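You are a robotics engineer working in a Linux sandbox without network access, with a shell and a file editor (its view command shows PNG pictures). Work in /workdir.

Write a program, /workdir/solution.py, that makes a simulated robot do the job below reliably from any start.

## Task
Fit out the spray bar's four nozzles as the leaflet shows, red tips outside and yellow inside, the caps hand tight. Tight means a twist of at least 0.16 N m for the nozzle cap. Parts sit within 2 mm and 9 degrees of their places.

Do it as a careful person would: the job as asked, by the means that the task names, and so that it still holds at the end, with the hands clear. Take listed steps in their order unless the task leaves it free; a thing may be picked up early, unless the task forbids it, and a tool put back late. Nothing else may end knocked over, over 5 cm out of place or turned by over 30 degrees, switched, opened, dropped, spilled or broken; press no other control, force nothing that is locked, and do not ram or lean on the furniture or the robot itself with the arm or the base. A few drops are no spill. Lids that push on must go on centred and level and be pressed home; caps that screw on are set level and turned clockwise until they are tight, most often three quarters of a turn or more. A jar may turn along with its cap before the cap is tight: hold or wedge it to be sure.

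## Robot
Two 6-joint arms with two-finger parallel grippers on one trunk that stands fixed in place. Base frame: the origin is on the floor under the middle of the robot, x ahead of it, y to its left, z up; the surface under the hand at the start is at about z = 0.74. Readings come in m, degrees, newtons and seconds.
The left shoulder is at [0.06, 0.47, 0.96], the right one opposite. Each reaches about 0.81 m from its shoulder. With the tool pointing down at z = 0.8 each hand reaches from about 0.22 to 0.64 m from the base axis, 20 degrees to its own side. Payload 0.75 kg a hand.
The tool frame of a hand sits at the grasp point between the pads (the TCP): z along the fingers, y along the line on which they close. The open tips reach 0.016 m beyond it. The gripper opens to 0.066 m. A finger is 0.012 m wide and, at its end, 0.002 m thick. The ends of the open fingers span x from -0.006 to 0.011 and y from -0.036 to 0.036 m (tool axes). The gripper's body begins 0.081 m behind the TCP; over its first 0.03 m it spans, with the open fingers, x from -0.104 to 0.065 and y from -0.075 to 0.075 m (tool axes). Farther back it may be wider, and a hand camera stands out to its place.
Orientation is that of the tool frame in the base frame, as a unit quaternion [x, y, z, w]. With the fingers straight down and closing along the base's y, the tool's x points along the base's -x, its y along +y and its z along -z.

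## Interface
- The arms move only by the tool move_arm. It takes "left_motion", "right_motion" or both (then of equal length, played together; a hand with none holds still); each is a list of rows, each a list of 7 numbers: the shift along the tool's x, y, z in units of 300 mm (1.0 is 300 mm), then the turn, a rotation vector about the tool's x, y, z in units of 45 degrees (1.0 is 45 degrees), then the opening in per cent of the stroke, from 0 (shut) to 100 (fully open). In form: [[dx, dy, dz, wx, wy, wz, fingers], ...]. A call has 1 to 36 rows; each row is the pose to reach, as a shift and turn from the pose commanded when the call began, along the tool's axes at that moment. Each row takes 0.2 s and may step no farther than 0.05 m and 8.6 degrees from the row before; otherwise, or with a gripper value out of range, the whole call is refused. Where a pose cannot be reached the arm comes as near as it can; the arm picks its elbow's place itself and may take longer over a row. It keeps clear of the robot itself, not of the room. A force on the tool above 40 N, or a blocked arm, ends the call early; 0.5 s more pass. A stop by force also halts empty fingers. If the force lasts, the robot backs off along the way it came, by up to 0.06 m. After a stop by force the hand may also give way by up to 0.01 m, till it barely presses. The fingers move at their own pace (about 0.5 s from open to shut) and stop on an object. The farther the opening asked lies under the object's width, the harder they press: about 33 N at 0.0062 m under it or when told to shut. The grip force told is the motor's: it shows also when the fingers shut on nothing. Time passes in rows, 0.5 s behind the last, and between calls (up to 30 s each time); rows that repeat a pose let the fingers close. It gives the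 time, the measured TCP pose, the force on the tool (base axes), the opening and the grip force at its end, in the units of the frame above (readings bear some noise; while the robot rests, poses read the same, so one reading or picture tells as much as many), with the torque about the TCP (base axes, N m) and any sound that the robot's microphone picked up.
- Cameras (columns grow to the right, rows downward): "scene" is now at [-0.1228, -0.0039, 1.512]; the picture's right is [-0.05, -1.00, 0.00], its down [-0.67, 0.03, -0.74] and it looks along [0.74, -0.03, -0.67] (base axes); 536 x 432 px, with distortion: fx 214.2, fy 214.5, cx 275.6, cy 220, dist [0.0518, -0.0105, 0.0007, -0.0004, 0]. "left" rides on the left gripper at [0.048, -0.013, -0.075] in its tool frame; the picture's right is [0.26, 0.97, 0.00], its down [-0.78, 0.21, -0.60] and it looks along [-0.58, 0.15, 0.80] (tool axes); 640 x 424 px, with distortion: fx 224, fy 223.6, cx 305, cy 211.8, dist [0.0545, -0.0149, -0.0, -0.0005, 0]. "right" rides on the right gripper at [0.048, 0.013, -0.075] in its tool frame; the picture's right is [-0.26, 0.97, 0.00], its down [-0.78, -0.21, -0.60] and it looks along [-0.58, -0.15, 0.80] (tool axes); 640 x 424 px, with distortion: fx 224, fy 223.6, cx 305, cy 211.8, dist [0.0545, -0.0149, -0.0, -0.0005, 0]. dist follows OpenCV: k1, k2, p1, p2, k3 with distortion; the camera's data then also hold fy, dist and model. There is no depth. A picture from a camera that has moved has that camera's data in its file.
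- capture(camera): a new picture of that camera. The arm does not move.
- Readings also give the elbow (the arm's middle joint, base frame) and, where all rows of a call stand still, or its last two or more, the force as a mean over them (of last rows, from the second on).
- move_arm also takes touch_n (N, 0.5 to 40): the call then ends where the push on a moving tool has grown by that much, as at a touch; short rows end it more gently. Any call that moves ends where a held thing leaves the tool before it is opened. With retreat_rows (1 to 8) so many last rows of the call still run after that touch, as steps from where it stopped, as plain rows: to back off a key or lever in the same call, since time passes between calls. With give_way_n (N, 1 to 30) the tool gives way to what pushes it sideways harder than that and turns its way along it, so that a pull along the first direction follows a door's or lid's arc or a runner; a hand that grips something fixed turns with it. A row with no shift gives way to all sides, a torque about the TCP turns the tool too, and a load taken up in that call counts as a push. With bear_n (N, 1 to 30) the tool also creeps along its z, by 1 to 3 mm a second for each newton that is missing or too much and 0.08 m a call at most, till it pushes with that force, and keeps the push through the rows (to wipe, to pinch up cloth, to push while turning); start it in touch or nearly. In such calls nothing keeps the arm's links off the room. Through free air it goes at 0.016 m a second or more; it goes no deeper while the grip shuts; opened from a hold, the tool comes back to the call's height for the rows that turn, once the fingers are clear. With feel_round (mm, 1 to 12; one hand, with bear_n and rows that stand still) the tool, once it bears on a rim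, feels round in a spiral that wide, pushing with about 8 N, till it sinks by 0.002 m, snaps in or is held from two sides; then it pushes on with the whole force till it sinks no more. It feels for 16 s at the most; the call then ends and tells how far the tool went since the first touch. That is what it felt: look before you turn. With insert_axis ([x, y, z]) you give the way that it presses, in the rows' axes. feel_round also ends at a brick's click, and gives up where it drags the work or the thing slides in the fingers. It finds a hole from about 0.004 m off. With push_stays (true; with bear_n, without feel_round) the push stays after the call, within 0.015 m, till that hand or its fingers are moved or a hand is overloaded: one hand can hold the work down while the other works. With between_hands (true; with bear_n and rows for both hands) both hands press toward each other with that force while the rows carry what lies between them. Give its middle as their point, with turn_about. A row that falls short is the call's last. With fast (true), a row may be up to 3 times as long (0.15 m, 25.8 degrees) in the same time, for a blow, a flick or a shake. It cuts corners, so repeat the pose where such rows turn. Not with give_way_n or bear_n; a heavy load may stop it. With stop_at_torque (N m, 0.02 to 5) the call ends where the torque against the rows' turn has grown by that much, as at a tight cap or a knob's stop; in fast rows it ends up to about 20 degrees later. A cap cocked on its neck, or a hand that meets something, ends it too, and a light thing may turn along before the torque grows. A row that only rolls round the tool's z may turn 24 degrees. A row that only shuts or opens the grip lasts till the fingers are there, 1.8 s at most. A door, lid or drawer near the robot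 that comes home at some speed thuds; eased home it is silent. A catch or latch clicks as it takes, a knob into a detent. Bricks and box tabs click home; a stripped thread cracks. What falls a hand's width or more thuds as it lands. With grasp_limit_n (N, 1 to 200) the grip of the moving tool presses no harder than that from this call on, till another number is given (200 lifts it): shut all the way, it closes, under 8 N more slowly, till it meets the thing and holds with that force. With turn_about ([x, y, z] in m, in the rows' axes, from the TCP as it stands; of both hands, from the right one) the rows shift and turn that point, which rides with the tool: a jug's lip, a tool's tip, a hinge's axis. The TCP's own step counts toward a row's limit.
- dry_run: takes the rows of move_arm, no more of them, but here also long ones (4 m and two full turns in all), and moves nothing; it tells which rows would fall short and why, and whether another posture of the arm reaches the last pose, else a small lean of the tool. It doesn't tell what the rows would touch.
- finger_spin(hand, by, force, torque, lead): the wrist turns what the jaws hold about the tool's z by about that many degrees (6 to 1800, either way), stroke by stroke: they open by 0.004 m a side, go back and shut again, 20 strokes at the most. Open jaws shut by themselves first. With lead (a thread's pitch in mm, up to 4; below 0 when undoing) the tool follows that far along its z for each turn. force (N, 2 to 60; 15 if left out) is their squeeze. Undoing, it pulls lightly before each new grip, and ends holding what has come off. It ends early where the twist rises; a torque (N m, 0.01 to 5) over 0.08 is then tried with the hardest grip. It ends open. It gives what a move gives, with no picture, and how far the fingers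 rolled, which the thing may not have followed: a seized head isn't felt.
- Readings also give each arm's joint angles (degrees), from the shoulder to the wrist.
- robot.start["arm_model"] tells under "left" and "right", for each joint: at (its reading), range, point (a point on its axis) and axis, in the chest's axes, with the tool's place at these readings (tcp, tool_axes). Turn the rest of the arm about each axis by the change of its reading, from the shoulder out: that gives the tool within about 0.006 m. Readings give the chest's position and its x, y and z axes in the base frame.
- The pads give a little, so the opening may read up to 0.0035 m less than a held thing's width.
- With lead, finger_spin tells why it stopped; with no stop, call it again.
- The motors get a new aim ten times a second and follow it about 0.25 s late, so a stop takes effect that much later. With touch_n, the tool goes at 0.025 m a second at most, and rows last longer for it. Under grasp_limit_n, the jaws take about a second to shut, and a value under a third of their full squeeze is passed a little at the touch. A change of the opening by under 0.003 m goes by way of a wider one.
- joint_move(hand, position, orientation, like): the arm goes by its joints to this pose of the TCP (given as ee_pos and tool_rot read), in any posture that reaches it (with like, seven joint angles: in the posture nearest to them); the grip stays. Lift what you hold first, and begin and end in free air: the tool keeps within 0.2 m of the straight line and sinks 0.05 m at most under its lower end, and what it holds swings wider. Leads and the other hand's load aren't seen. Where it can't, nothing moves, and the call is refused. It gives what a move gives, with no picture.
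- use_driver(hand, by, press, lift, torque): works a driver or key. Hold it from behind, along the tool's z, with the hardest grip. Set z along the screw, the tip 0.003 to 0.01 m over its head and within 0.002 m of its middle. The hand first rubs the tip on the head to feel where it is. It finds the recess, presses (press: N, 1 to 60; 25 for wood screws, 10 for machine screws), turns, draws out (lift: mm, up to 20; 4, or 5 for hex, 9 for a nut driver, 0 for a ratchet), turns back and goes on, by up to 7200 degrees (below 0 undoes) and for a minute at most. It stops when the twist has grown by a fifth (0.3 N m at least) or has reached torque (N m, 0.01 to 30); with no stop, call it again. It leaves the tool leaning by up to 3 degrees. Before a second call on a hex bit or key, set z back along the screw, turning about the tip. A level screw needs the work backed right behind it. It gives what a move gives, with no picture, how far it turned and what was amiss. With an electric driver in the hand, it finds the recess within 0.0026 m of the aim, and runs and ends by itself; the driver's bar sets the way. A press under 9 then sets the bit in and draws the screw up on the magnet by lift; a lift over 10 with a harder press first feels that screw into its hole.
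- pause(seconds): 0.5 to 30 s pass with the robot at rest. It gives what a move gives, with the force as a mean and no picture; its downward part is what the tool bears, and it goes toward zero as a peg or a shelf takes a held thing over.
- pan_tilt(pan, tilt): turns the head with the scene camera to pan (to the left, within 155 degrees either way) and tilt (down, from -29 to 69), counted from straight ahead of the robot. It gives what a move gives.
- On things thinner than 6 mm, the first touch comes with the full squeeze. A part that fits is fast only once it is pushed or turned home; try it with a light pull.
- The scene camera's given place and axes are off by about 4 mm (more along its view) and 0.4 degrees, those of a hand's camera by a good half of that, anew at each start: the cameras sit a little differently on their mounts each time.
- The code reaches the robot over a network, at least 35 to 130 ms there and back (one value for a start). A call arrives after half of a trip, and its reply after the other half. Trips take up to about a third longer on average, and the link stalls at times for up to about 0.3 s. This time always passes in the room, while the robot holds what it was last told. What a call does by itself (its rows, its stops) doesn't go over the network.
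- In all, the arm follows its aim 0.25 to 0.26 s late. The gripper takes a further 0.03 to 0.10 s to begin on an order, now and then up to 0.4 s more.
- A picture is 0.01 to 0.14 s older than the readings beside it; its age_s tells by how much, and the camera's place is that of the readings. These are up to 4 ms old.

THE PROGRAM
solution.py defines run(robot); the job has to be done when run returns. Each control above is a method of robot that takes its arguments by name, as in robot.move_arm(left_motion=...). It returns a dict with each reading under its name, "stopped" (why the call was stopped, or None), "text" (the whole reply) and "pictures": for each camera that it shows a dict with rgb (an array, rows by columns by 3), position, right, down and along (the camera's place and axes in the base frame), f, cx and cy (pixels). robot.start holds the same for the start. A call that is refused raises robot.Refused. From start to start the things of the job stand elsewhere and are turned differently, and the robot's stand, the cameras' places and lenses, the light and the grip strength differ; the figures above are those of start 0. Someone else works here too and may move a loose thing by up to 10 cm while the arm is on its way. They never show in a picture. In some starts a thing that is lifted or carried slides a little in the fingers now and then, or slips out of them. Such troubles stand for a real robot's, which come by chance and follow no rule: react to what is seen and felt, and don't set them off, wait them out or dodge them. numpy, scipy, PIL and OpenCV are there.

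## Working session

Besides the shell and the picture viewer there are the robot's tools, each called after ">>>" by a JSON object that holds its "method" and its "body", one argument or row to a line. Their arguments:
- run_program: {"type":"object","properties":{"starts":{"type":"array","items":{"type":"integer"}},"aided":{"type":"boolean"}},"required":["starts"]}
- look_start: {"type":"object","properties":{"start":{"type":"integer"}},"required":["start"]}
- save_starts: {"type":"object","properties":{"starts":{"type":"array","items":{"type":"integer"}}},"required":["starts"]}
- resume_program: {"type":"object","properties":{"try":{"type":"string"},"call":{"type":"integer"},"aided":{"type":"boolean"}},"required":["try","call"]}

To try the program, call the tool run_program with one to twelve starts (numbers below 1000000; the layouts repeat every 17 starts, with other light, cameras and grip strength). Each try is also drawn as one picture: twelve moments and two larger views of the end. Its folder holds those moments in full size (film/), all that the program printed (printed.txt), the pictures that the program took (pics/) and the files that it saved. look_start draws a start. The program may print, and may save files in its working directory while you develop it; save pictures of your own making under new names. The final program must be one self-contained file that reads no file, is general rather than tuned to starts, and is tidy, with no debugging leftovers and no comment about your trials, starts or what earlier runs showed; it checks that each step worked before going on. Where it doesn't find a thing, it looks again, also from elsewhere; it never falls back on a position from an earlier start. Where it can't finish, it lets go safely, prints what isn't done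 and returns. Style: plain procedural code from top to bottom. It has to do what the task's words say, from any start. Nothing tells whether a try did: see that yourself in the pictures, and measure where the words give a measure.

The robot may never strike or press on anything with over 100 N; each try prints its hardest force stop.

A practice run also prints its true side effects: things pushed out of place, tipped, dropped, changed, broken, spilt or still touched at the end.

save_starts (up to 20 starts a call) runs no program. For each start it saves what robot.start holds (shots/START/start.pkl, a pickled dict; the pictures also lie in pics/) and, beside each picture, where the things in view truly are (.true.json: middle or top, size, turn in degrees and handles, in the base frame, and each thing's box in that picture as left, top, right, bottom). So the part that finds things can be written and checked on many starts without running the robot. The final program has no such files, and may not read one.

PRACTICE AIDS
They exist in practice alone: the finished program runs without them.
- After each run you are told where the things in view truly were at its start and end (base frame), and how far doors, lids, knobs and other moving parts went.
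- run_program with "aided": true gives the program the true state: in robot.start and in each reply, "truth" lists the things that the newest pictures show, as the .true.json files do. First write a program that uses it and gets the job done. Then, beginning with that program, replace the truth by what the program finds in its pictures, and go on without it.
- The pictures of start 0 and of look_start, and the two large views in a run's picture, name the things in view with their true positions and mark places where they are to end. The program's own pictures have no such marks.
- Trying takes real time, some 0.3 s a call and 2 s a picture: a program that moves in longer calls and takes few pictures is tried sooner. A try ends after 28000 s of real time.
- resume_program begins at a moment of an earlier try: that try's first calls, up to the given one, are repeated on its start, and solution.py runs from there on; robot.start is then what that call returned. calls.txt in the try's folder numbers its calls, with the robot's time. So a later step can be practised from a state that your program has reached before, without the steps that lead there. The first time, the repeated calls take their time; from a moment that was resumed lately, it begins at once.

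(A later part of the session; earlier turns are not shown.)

>>> {"method": "run_program", "body": {
  "starts": [228,306,307,330,332,334,336],
  "aided": true
}}

```text
start 228: the program ran to its end; ended at 485 s after 297 calls; force stops 0; side effects: none; picture: runs/042_start228/film.png
truly, at the start (base frame, m): nozzle strainer middle [0.48, 0.346, 0.752], turned 98.0 degrees; swirl core middle [0.42, 0.011, 0.758], turned 33.0 degrees; red spray tip middle [0.37, -0.09, 0.761], turned 18.0 degrees; nozzle strainer middle [0.371, 0.149, 0.766], turned 126.0 degrees; swirl core middle [0.501, 0.035, 0.758], turned 11.0 degrees; nozzle strainer middle [0.398, 0.309, 0.766], turned 160.0 degrees; swirl core middle [0.544, 0.326, 0.758], turned -88.0 degrees; yellow spray tip middle [0.384, -0.026, 0.761], turned -114.0 degrees; nozzle strainer middle [0.532, 0.193, 0.766], turned 164.0 degrees; swirl core middle [0.338, 0.232, 0.744], turned 26.0 degrees; red spray tip middle [0.375, 0.085, 0.761], turned 48.0 degrees; nozzle cap middle [0.515, -0.334, 0.749], turned -174.0 degrees; nozzle cap middle [0.579, -0.209, 0.763], turned -114.0 degrees; nozzle cap middle [0.435, -0.059, 0.763], turned -154.0 degrees; nozzle cap middle [0.418, -0.286, 0.763], turned 91.0 degrees; blue spray tip middle [0.49, -0.05, 0.761], turned -90.0 degrees
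truly, at the end (base frame, m): swirl core middle [0.581, -0.125, 0.8], turned 85.0 degrees; red spray tip middle [0.37, -0.09, 0.761], turned 18.0 degrees; swirl core middle [0.581, -0.035, 0.8], turned 2.0 degrees; yellow spray tip middle [0.384, -0.026, 0.761], turned -114.0 degrees; swirl core middle [0.581, 0.055, 0.8], turned 150.0 degrees; red spray tip middle [0.375, 0.085, 0.761], turned 48.0 degrees; nozzle cap middle [0.515, -0.334, 0.749], turned -174.0 degrees; nozzle cap middle [0.579, -0.209, 0.763], turned -114.0 degrees; nozzle cap middle [0.435, -0.059, 0.763], turned -154.0 degrees; nozzle cap middle [0.418, -0.286, 0.763], turned 91.0 degrees; spark plug packet middle [0.48, -0.475, 0.75], turned -6.0 degrees; service kit box left front ear middle [0.426, -0.58, 0.741], turned to -0.0 degrees (shut 90.0, open 0.0); service kit box left side middle [0.513, -0.58, 0.741], turned to 0.0 degrees (shut 90.0, open 0.0); service kit box inner wall middle [0.375, -0.7, 0.741], turned to -0.0 degrees (shut 90.0, open 0.0); service kit box wall top middle [0.401, -0.7, 0.741], turned to -0.0 degrees (shut 90.0, open 0.0); service kit box front wall middle [0.428, -0.7, 0.741], turned to -0.0 degrees (shut 90.0, open 0.0)
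truly, parts that move: service kit box left front ear turns from 90 (shut) to 0 (open) degrees: -0 at the start, -0 to -0 on the way, -0 at the end; service kit box left side turns from 90 (shut) to 0 (open) degrees: 0 at the start, 0 to 0 on the way, 0 at the end; service kit box inner wall turns from 90 (shut) to 0 (open) degrees: -0 at the start, -0 to -0 on the way, -0 at the end; service kit box wall top turns from 90 (shut) to 0 (open) degrees: -0 at the start, -0 to -0 on the way, -0 at the end; service kit box front wall turns from 90 (shut) to 0 (open) degrees: -0 at the start, -0 to -0 on the way, -0 at the end
Not done: the red tip of nozzle 1 from the left.
Not done: the yellow tip of nozzle 2 from the left.
Not done: the yellow tip of nozzle 3 from the left.
Not done: the red tip of nozzle 4 from the left.
Not done: the cap of nozzle 1 from the left.
Not done: the cap of nozzle 2 from the left.
Not done: the cap of nozzle 3 from the left.
Not done: the cap of nozzle 4 from the left.

start 306: the program ran to its end; ended at 602 s after 316 calls; force stops 0; side effects: none; picture: runs/042_start306/film.png
truly, at the start (base frame, m): nozzle strainer middle [0.416, 0.444, 0.752], turned -18.0 degrees; swirl core middle [0.458, 0.193, 0.758], turned 150.0 degrees; red spray tip middle [0.397, -0.113, 0.761], turned -97.0 degrees; swirl core middle [0.49, 0.435, 0.747], turned -2.0 degrees; yellow spray tip middle [0.297, -0.193, 0.748], turned 110.0 degrees; nozzle strainer middle [0.329, 0.267, 0.766], turned -161.0 degrees; swirl core middle [0.494, 0.381, 0.758], turned 179.0 degrees; yellow spray tip middle [0.325, -0.128, 0.761], turned -101.0 degrees; nozzle strainer middle [0.285, 0.319, 0.752], turned 78.0 degrees; swirl core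 middle [0.289, 0.234, 0.744], turned 106.0 degrees; red spray tip middle [0.49, 0.13, 0.761], turned 161.0 degrees; nozzle cap middle [0.494, -0.171, 0.763], turned 151.0 degrees; nozzle cap middle [0.374, 0.235, 0.763], turned 128.0 degrees; nozzle cap middle [0.494, -0.106, 0.763], turned 25.0 degrees; nozzle cap middle [0.356, -0.239, 0.749], turned 157.0 degrees; blue spray tip middle [0.44, 0.05, 0.761], turned -90.0 degrees
truly, at the end (base frame, m): swirl core middle [0.53, 0.065, 0.8], turned 59.0 degrees; red spray tip middle [0.397, -0.113, 0.761], turned -97.0 degrees; yellow spray tip middle [0.297, -0.193, 0.748], turned 110.0 degrees; yellow spray tip middle [0.325, -0.128, 0.761], turned -101.0 degrees; swirl core middle [0.53, 0.155, 0.8], turned -150.0 degrees; red spray tip middle [0.49, 0.13, 0.761], turned 161.0 degrees; nozzle cap middle [0.494, -0.171, 0.763], turned 151.0 degrees; nozzle cap middle [0.374, 0.235, 0.763], turned 128.0 degrees; nozzle cap middle [0.494, -0.106, 0.763], turned 25.0 degrees; nozzle cap middle [0.356, -0.239, 0.749], turned 157.0 degrees; service kit box left front ear middle [0.376, -0.48, 0.741], turned to -0.0 degrees (shut 90.0, open 0.0); service kit box wall top middle [0.351, -0.6, 0.741], turned to -0.0 degrees (shut 90.0, open 0.0); service kit box inner wall middle [0.325, -0.6, 0.741], turned to -0.0 degrees (shut 90.0, open 0.0); spark plug packet middle [0.43, -0.375, 0.75], turned -6.0 degrees; service kit box left side middle [0.463, -0.48, 0.741], turned to 0.0 degrees (shut 90.0, open 0.0); service kit box front wall middle [0.378, -0.6, 0.741], turned to -0.0 degrees (shut 90.0, open 0.0)
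truly, parts that move: service kit box left front ear turns from 90 (shut) to 0 (open) degrees: -0 at the start, -0 to -0 on the way, -0 at the end; service kit box inner wall turns from 90 (shut) to 0 (open) degrees: -0 at the start, -0 to -0 on the way, -0 at the end; service kit box wall top turns from 90 (shut) to 0 (open) degrees: -0 at the start, -0 to -0 on the way, -0 at the end; service kit box front wall turns from 90 (shut) to 0 (open) degrees: -0 at the start, -0 to -0 on the way, -0 at the end; service kit box left side turns from 90 (shut) to 0 (open) degrees: 0 at the start, 0 to 0 on the way, 0 at the end; service kit box left back ear turns from 90 (shut) to 0 (open) degrees: 0 at the start, 0 to 0 on the way, 0 at the end
Not done: the red tip of nozzle 1 from the left.
Not done: the yellow tip of nozzle 2 from the left.
Not done: the yellow tip of nozzle 3 from the left.
Not done: the red tip of nozzle 4 from the left.
Not done: the cap of nozzle 1 from the left.
Not done: the cap of nozzle 2 from the left.
Not done: the cap of nozzle 3 from the left.
Not done: the cap of nozzle 4 from the left.

start 307: the program ran to its end; ended at 527 s after 294 calls; force stops 0; side effects: none; picture: runs/042_start307/film.png
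truly, at the start (base frame, m): nozzle strainer middle [0.434, -0.001, 0.766], turned 14.0 degrees; swirl core middle [0.366, -0.222, 0.758], turned -47.0 degrees; red spray tip middle [0.34, -0.02, 0.761], turned -149.0 degrees; nozzle strainer middle [0.31, 0.162, 0.766], turned 49.0 degrees; swirl core middle [0.414, 0.238, 0.758], turned -151.0 degrees; yellow spray tip middle [0.324, -0.344, 0.761], turned -37.0 degrees; nozzle strainer middle [0.365, 0.049, 0.766], turned -90.0 degrees; swirl core middle [0.445, -0.152, 0.758], turned 135.0 degrees; yellow spray tip middle [0.483, 0.076, 0.761], turned 2.0 degrees; nozzle strainer middle [0.479, 0.015, 0.766], turned -99.0 degrees; swirl core middle [0.314, 0.021, 0.758], turned 7.0 degrees; red spray tip middle [0.398, -0.276, 0.761], turned -86.0 degrees; nozzle cap middle [0.386, -0.059, 0.763], turned 132.0 degrees; nozzle cap middle [0.377, -0.131, 0.763], turned 100.0 degrees; nozzle cap middle [0.507, -0.382, 0.749], turned 143.0 degrees; nozzle cap middle [0.294, -0.14, 0.757], turned 40.0 degrees
truly, at the end (base frame, m): swirl core middle [0.531, -0.175, 0.8], turned 152.0 degrees; red spray tip middle [0.34, -0.02, 0.761], turned -149.0 degrees; yellow spray tip middle [0.324, -0.344, 0.761], turned -37.0 degrees; swirl core middle [0.531, -0.085, 0.8], turned -160.0 degrees; yellow spray tip middle [0.483, 0.076, 0.761], turned 2.0 degrees; swirl core middle [0.531, 0.005, 0.8], turned 44.0 degrees; red spray tip middle [0.398, -0.276, 0.761], turned -86.0 degrees; nozzle cap middle [0.386, -0.059, 0.763], turned 132.0 degrees; nozzle cap middle [0.377, -0.131, 0.763], turned 100.0 degrees; nozzle cap middle [0.507, -0.382, 0.749], turned 143.0 degrees; nozzle cap middle [0.293, -0.14, 0.757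], turned 40.0 degrees; spark plug packet middle [0.43, -0.525, 0.75], turned -6.0 degrees; service kit box left front ear middle [0.376, -0.63, 0.741], turned to -0.0 degrees (shut 90.0, open 0.0); service kit box left side middle [0.463, -0.63, 0.741], turned to 0.0 degrees (shut 90.0, open 0.0); blue spray tip middle [0.44, -0.284, 0.761], turned -90.0 degrees; fuel filter packet middle [0.55, -0.525, 0.75], turned -85.0 degrees
truly, parts that move: service kit box left front ear turns from 90 (shut) to 0 (open) degrees: -0 at the start, -0 to -0 on the way, -0 at the end; service kit box left side turns from 90 (shut) to 0 (open) degrees: 0 at the start, 0 to 0 on the way, 0 at the end
Not done: the red tip of nozzle 1 from the left.
Not done: the yellow tip of nozzle 2 from the left.
Not done: the yellow tip of nozzle 3 from the left.
Not done: the red tip of nozzle 4 from the left.
Not done: the cap of nozzle 1 from the left.
Not done: the cap of nozzle 2 from the left.
Not done: the cap of nozzle 3 from the left.
Not done: the cap of nozzle 4 from the left.

start 330: the program ran to its end; ended at 1278 s after 596 calls; force stops 0; side effects: none; picture: runs/042_start330/film.png
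truly, at the start (base frame, m): nozzle strainer middle [0.48, 0.346, 0.752], turned 98.0 degrees; swirl core middle [0.42, 0.011, 0.758], turned 33.0 degrees; red spray tip middle [0.37, -0.09, 0.761], turned 18.0 degrees; nozzle strainer middle [0.371, 0.149, 0.766], turned 126.0 degrees; nozzle strainer middle [0.398, 0.309, 0.766], turned 160.0 degrees; swirl core middle [0.544, 0.326, 0.758], turned -88.0 degrees; yellow spray tip middle [0.384, -0.026, 0.761], turned -114.0 degrees; nozzle strainer middle [0.532, 0.193, 0.766], turned 164.0 degrees; swirl core middle [0.338, 0.232, 0.744], turned 26.0 degrees; red spray tip middle [0.375, 0.085, 0.761], turned 48.0 degrees; nozzle cap middle [0.515, -0.334, 0.749], turned -174.0 degrees; nozzle cap middle [0.579, -0.209, 0.763], turned -114.0 degrees; nozzle cap middle [0.435, -0.059, 0.763], turned -154.0 degrees; nozzle cap middle [0.418, -0.286, 0.763], turned 91.0 degrees; blue spray tip middle [0.49, -0.05, 0.761], turned -90.0 degrees; blue spray tip middle [0.49, -0.234, 0.761], turned -90.0 degrees
truly, at the end (base frame, m): swirl core middle [0.58, -0.035, 0.8], turned -1.0 degrees; swirl core middle [0.58, 0.145, 0.8], turned -117.0 degrees; yellow spray tip middle [0.384, -0.026, 0.761], turned -114.0 degrees; nozzle strainer middle [0.58, -0.035, 0.784], turned -121.0 degrees; swirl core middle [0.58, 0.055, 0.8], turned -179.0 degrees; red spray tip middle [0.375, 0.085, 0.761], turned 48.0 degrees; nozzle cap middle [0.515, -0.334, 0.749], turned -174.0 degrees; nozzle cap middle [0.579, -0.209, 0.763], turned -114.0 degrees; nozzle cap middle [0.435, -0.059, 0.763], turned -154.0 degrees; nozzle cap middle [0.418, -0.286, 0.763], turned 91.0 degrees; spark plug packet middle [0.48, -0.475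, 0.75], turned -6.0 degrees; service kit box left front ear middle [0.426, -0.58, 0.741], turned to -0.0 degrees (shut 90.0, open 0.0); service kit box left side middle [0.513, -0.58, 0.741], turned to 0.0 degrees (shut 90.0, open 0.0); service kit box inner wall middle [0.375, -0.7, 0.741], turned to -0.0 degrees (shut 90.0, open 0.0); service kit box wall top middle [0.401, -0.7, 0.741], turned to -0.0 degrees (shut 90.0, open 0.0); service kit box front wall middle [0.428, -0.7, 0.741], turned to -0.0 degrees (shut 90.0, open 0.0)
truly, parts that move: service kit box left front ear turns from 90 (shut) to 0 (open) degrees: -0 at the start, -0 to -0 on the way, -0 at the end; service kit box left side turns from 90 (shut) to 0 (open) degrees: 0 at the start, 0 to 0 on the way, 0 at the end; service kit box inner wall turns from 90 (shut) to 0 (open) degrees: -0 at the start, -0 to -0 on the way, -0 at the end; service kit box wall top turns from 90 (shut) to 0 (open) degrees: -0 at the start, -0 to -0 on the way, -0 at the end; service kit box front wall turns from 90 (shut) to 0 (open) degrees: -0 at the start, -0 to -0 on the way, -0 at the end
Not done: the red tip of nozzle 1 from the left.
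Not done: the yellow tip of nozzle 2 from the left.
Not done: the yellow tip of nozzle 3 from the left.
Not done: the red tip of nozzle 4 from the left.
Not done: the cap of nozzle 1 from the left.
Not done: the cap of nozzle 2 from the left.
Not done: the cap of nozzle 3 from the left.
Not done: the cap of nozzle 4 from the left.

start 332: the program ran to its end; ended at 1307 s after 614 calls; force stops 0; side effects: none; picture: runs/042_start332/film.png
truly, at the start (base frame, m): nozzle strainer middle [0.56, 0.312, 0.766], turned 176.0 degrees; swirl core middle [0.421, 0.008, 0.758], turned -156.0 degrees; red spray tip middle [0.404, 0.043, 0.761], turned 95.0 degrees; nozzle strainer middle [0.38, 0.09, 0.766], turned 145.0 degrees; swirl core middle [0.532, 0.176, 0.758], turned 107.0 degrees; yellow spray tip middle [0.384, -0.364, 0.748], turned -60.0 degrees; nozzle strainer middle [0.344, 0.111, 0.752], turned -12.0 degrees; swirl core middle [0.414, -0.038, 0.758], turned 107.0 degrees; yellow spray tip middle [0.383, -0.264, 0.761], turned 5.0 degrees; nozzle strainer middle [0.455, 0.312, 0.766], turned 142.0 degrees; swirl core middle [0.367, 0.019, 0.758], turned -96.0 degrees; red spray tip middle [0.404, -0.086, 0.761], turned 50.0 degrees; nozzle cap middle [0.361, -0.061, 0.763], turned 162.0 degrees; nozzle cap middle [0.478, -0.361, 0.749], turned -2.0 degrees; nozzle cap middle [0.531, -0.28, 0.763], turned -160.0 degrees; nozzle cap middle [0.431, -0.281, 0.763], turned 165.0 degrees
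truly, at the end (base frame, m): red spray tip middle [0.404, 0.043, 0.761], turned 95.0 degrees; swirl core middle [0.58, 0.145, 0.8], turned 61.0 degrees; yellow spray tip middle [0.384, -0.364, 0.748], turned -60.0 degrees; yellow spray tip middle [0.383, -0.264, 0.761], turned 5.0 degrees; swirl core middle [0.581, 0.055, 0.8], turned -98.0 degrees; nozzle cap middle [0.361, -0.061, 0.763], turned 162.0 degrees; nozzle cap middle [0.478, -0.361, 0.749], turned -2.0 degrees; nozzle cap middle [0.531, -0.28, 0.763], turned -160.0 degrees; nozzle cap middle [0.431, -0.281, 0.763], turned 165.0 degrees; spark plug packet middle [0.48, -0.475, 0.75], turned -6.0 degrees; service kit box left front ear middle [0.426, -0.58, 0.741], turned to -0.0 degrees (shut 90.0, open 0.0); service kit box left side middle [0.513, -0.58, 0.741], turned to 0.0 degrees (shut 90.0, open 0.0); service kit box inner wall middle [0.375, -0.7, 0.741], turned to -0.0 degrees (shut 90.0, open 0.0); service kit box wall top middle [0.401, -0.7, 0.741], turned to -0.0 degrees (shut 90.0, open 0.0); service kit box front wall middle [0.428, -0.7, 0.741], turned to -0.0 degrees (shut 90.0, open 0.0); fuel filter packet middle [0.6, -0.475, 0.75], turned -85.0 degrees
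truly, parts that move: service kit box left front ear turns from 90 (shut) to 0 (open) degrees: -0 at the start, -0 to -0 on the way, -0 at the end; service kit box left side turns from 90 (shut) to 0 (open) degrees: 0 at the start, 0 to 0 on the way, 0 at the end; service kit box inner wall turns from 90 (shut) to 0 (open) degrees: -0 at the start, -0 to -0 on the way, -0 at the end; service kit box wall top turns from 90 (shut) to 0 (open) degrees: -0 at the start, -0 to -0 on the way, -0 at the end; service kit box front wall turns from 90 (shut) to 0 (open) degrees: -0 at the start, -0 to -0 on the way, -0 at the end
Not done: the red tip of nozzle 1 from the left.
Not done: the yellow tip of nozzle 2 from the left.
Not done: the yellow tip of nozzle 3 from the left.
Not done: the red tip of nozzle 4 from the left.
Not done: the cap of nozzle 1 from the left.
Not done: the cap of nozzle 2 from the left.
Not done: the cap of nozzle 3 from the left.
Not done: the cap of nozzle 4 from the left.

start 334: the program ran to its end; ended at 1442 s after 673 calls; force stops 0; side effects: none; picture: runs/042_start334/film.png
truly, at the start (base frame, m): nozzle strainer middle [0.47, 0.207, 0.766], turned 119.0 degrees; swirl core middle [0.501, 0.345, 0.758], turned -122.0 degrees; red spray tip middle [0.37, 0.147, 0.761], turned -38.0 degrees; nozzle strainer middle [0.364, 0.244, 0.766], turned -54.0 degrees; swirl core middle [0.409, 0.064, 0.758], turned 145.0 degrees; nozzle strainer middle [0.534, 0.289, 0.766], turned 146.0 degrees; swirl core middle [0.376, -0.092, 0.758], turned -147.0 degrees; yellow spray tip middle [0.347, 0.204, 0.748], turned 71.0 degrees; nozzle strainer middle [0.434, 0.268, 0.766], turned 143.0 degrees; swirl core middle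 [0.434, 0.345, 0.758], turned -84.0 degrees; red spray tip middle [0.532, -0.204, 0.761], turned 14.0 degrees; nozzle cap middle [0.434, -0.247, 0.763], turned 134.0 degrees; nozzle cap middle [0.497, 0.085, 0.763], turned 10.0 degrees; nozzle cap middle [0.368, -0.036, 0.763], turned 47.0 degrees; nozzle cap middle [0.481, -0.054, 0.763], turned 151.0 degrees; blue spray tip middle [0.49, 0.0, 0.761], turned -90.0 degrees
truly, at the end (base frame, m): swirl core middle [0.58, 0.195, 0.8], turned -29.0 degrees; red spray tip middle [0.37, 0.147, 0.761], turned -38.0 degrees; swirl core middle [0.58, 0.015, 0.8], turned 68.0 degrees; swirl core middle [0.58, -0.075, 0.8], turned -118.0 degrees; yellow spray tip middle [0.347, 0.204, 0.748], turned 71.0 degrees; nozzle cap middle [0.434, -0.247, 0.763], turned 134.0 degrees; nozzle cap middle [0.497, 0.085, 0.763], turned 10.0 degrees; nozzle cap middle [0.368, -0.036, 0.763], turned 47.0 degrees; nozzle cap middle [0.481, -0.054, 0.763], turned 151.0 degrees; service kit box left front ear middle [0.426, -0.53, 0.741], turned to -0.0 degrees (shut 90.0, open 0.0); spark plug packet middle [0.48, -0.425, 0.75], turned -6.0 degrees; service kit box inner wall middle [0.375, -0.65, 0.741], turned to -0.0 degrees (shut 90.0, open 0.0); service kit box wall top middle [0.401, -0.65, 0.741], turned to -0.0 degrees (shut 90.0, open 0.0); service kit box left side middle [0.514, -0.53, 0.741], turned to 0.0 degrees (shut 90.0, open 0.0); service kit box front wall middle [0.428, -0.65, 0.741], turned to -0.0 degrees (shut 90.0, open 0.0); service kit box middle [0.514, -0.65, 0.741], turned -90.0 degrees
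truly, parts that move: service kit box left front ear turns from 90 (shut) to 0 (open) degrees: -0 at the start, -0 to -0 on the way, -0 at the end; service kit box inner wall turns from 90 (shut) to 0 (open) degrees: -0 at the start, -0 to -0 on the way, -0 at the end; service kit box left side turns from 90 (shut) to 0 (open) degrees: 0 at the start, 0 to 0 on the way, 0 at the end; service kit box wall top turns from 90 (shut) to 0 (open) degrees: -0 at the start, -0 to -0 on the way, -0 at the end; service kit box front wall turns from 90 (shut) to 0 (open) degrees: -0 at the start, -0 to -0 on the way, -0 at the end
Trouble at nozzle 4: a strainer is out of reach.
Not done: the red tip of nozzle 1 from the left.
Not done: the yellow tip of nozzle 2 from the left.
Not done: the yellow tip of nozzle 3 from the left.
Not done: the red tip of nozzle 4 from the left.
Not done: the cap of nozzle 1 from the left.
Not done: the cap of nozzle 2 from the left.
Not done: the cap of nozzle 3 from the left.
Not done: the cap of nozzle 4 from the left.

start 336: the program ran to its end; ended at 1300 s after 608 calls; force stops 0; side effects: none; picture: runs/042_start336/film.png
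truly, at the start (base frame, m): nozzle strainer middle [0.386, 0.312, 0.766], turned 90.0 degrees; swirl core middle [0.401, -0.118, 0.758], turned 88.0 degrees; red spray tip middle [0.425, 0.201, 0.761], turned 8.0 degrees; nozzle strainer middle [0.543, -0.135, 0.766], turned 51.0 degrees; swirl core middle [0.363, 0.114, 0.758], turned -174.0 degrees; yellow spray tip middle [0.394, 0.01, 0.761], turned -137.0 degrees; nozzle strainer middle [0.364, -0.039, 0.766], turned -46.0 degrees; swirl core middle [0.478, 0.353, 0.744], turned 117.0 degrees; yellow spray tip middle [0.543, 0.146, 0.761], turned 80.0 degrees; nozzle strainer middle [0.363, 0.048, 0.766], turned -105.0 degrees; swirl core middle [0.514, 0.301, 0.758], turned 166.0 degrees; red spray tip middle [0.534, -0.288, 0.761], turned 115.0 degrees; nozzle cap middle [0.379, -0.275, 0.763], turned 6.0 degrees; nozzle cap middle [0.462, -0.297, 0.763], turned 116.0 degrees; nozzle cap middle [0.48, -0.162, 0.763], turned 100.0 degrees; nozzle cap middle [0.562, -0.344, 0.749], turned -11.0 degrees
truly, at the end (base frame, m): swirl core middle [0.58, -0.125, 0.8], turned 180.0 degrees; red spray tip middle [0.425, 0.201, 0.761], turned 8.0 degrees; swirl core middle [0.58, -0.035, 0.8], turned 135.0 degrees; nozzle strainer middle [0.58, -0.035, 0.784], turned -105.0 degrees; swirl core middle [0.58, 0.145, 0.8], turned 179.0 degrees; swirl core middle [0.58, 0.054, 0.8], turned -89.0 degrees; red spray tip middle [0.534, -0.288, 0.761], turned 115.0 degrees; nozzle cap middle [0.379, -0.275, 0.763], turned 6.0 degrees; nozzle cap middle [0.462, -0.297, 0.763], turned 116.0 degrees; nozzle cap middle [0.48, -0.162, 0.763], turned 100.0 degrees; nozzle cap middle [0.562, -0.344, 0.749], turned -11.0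 degrees; spark plug packet middle [0.48, -0.475, 0.75], turned -6.0 degrees; service kit box left front ear middle [0.426, -0.58, 0.741], turned to -0.0 degrees (shut 90.0, open 0.0); service kit box left side middle [0.513, -0.58, 0.741], turned to 0.0 degrees (shut 90.0, open 0.0); service kit box inner wall middle [0.375, -0.7, 0.741], turned to -0.0 degrees (shut 90.0, open 0.0); service kit box wall top middle [0.401, -0.7, 0.741], turned to -0.0 degrees (shut 90.0, open 0.0)
truly, parts that move: service kit box left front ear turns from 90 (shut) to 0 (open) degrees: -0 at the start, -0 to -0 on the way, -0 at the end; service kit box left side turns from 90 (shut) to 0 (open) degrees: 0 at the start, 0 to 0 on the way, 0 at the end; service kit box inner wall turns from 90 (shut) to 0 (open) degrees: -0 at the start, -0 to -0 on the way, -0 at the end; service kit box wall top turns from 90 (shut) to 0 (open) degrees: -0 at the start, -0 to -0 on the way, -0 at the end
Not done: the red tip of nozzle 1 from the left.
Not done: the yellow tip of nozzle 2 from the left.
Not done: the yellow tip of nozzle 3 from the left.
Not done: the red tip of nozzle 4 from the left.
Not done: the cap of nozzle 1 from the left.
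Not done: the cap of nozzle 2 from the left.
Not done: the cap of nozzle 3 from the left.
Not done: the cap of nozzle 4 from the left.
```

```bash
cd /workdir; ./build.sh final; python3 lint.py; wc solution.py; ls; ls runs | tail -20; cat build.sh
```

```text
unused ['run']
keys once ['down', 'along', 'position', '_ee_pos', '_tool_rot', 'arm_model', 'tcp', 'tool_axes', 'range', 'point', 'axis', '_ft_torque', '_motion', 'stopped', 'f', 'fy', 'cx', 'cy', 'dist']
long [] blank3 False
 1729 10149 78736 solution.py
build.sh
dev.py
ds
ed.py
geo1.py
geo2.py
geo3.py
geo_fit.pkl
geo_views.pkl
kin.py
lint.py
list.py
mont.py
no.sh
nt.sh
old
p1.py
pics
recal.py
runs
shots
solution.py
src
start0
t1.py
t10.py
t11.py
t12.py
t13.py
t14.py
t15.py
t16.py
t17.py
t18.py
t19.py
t2.py
t20.py
t21.py
t22.py
t23.py
t24.py
t25.py
t26.py
t27.py
t28.py
t29.py
t3.py
t30.py
t31.py
t32.py
t33.py
t34.py
t35.py
t36.py
t37.py
t38.py
t39.py
t4.py
t40.py
t41.py
t42.py
t43.py
t44.py
t45.py
t46.py
t47.py
t48.py
t49.py
t5.py
t50.py
t51.py
t52.py
t53.py
t54.py
t55.py
t56.py
t57.py
t6.py
t7.py
t8.py
t9.py
tips.py
v
x
040_start76
041_start301
041_start306
041_start307
041_start308
041_start309
041_start310
041_start311
041_start312
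041_start314
041_start316
041_start321
041_start322
042_start228
042_start306
042_start307
042_start330
042_start332
042_start334
042_start336
#!/bin/bash
# build.sh [experiment.py | final]
cd /workdir
if [ "$1" = final ]; then cat src/*.py | grep -v '#dev$' > solution.py; else cat src/*.py $1 > solution.py; fi
python3 -m py_compile solution.py && rm -rf __pycache__
```

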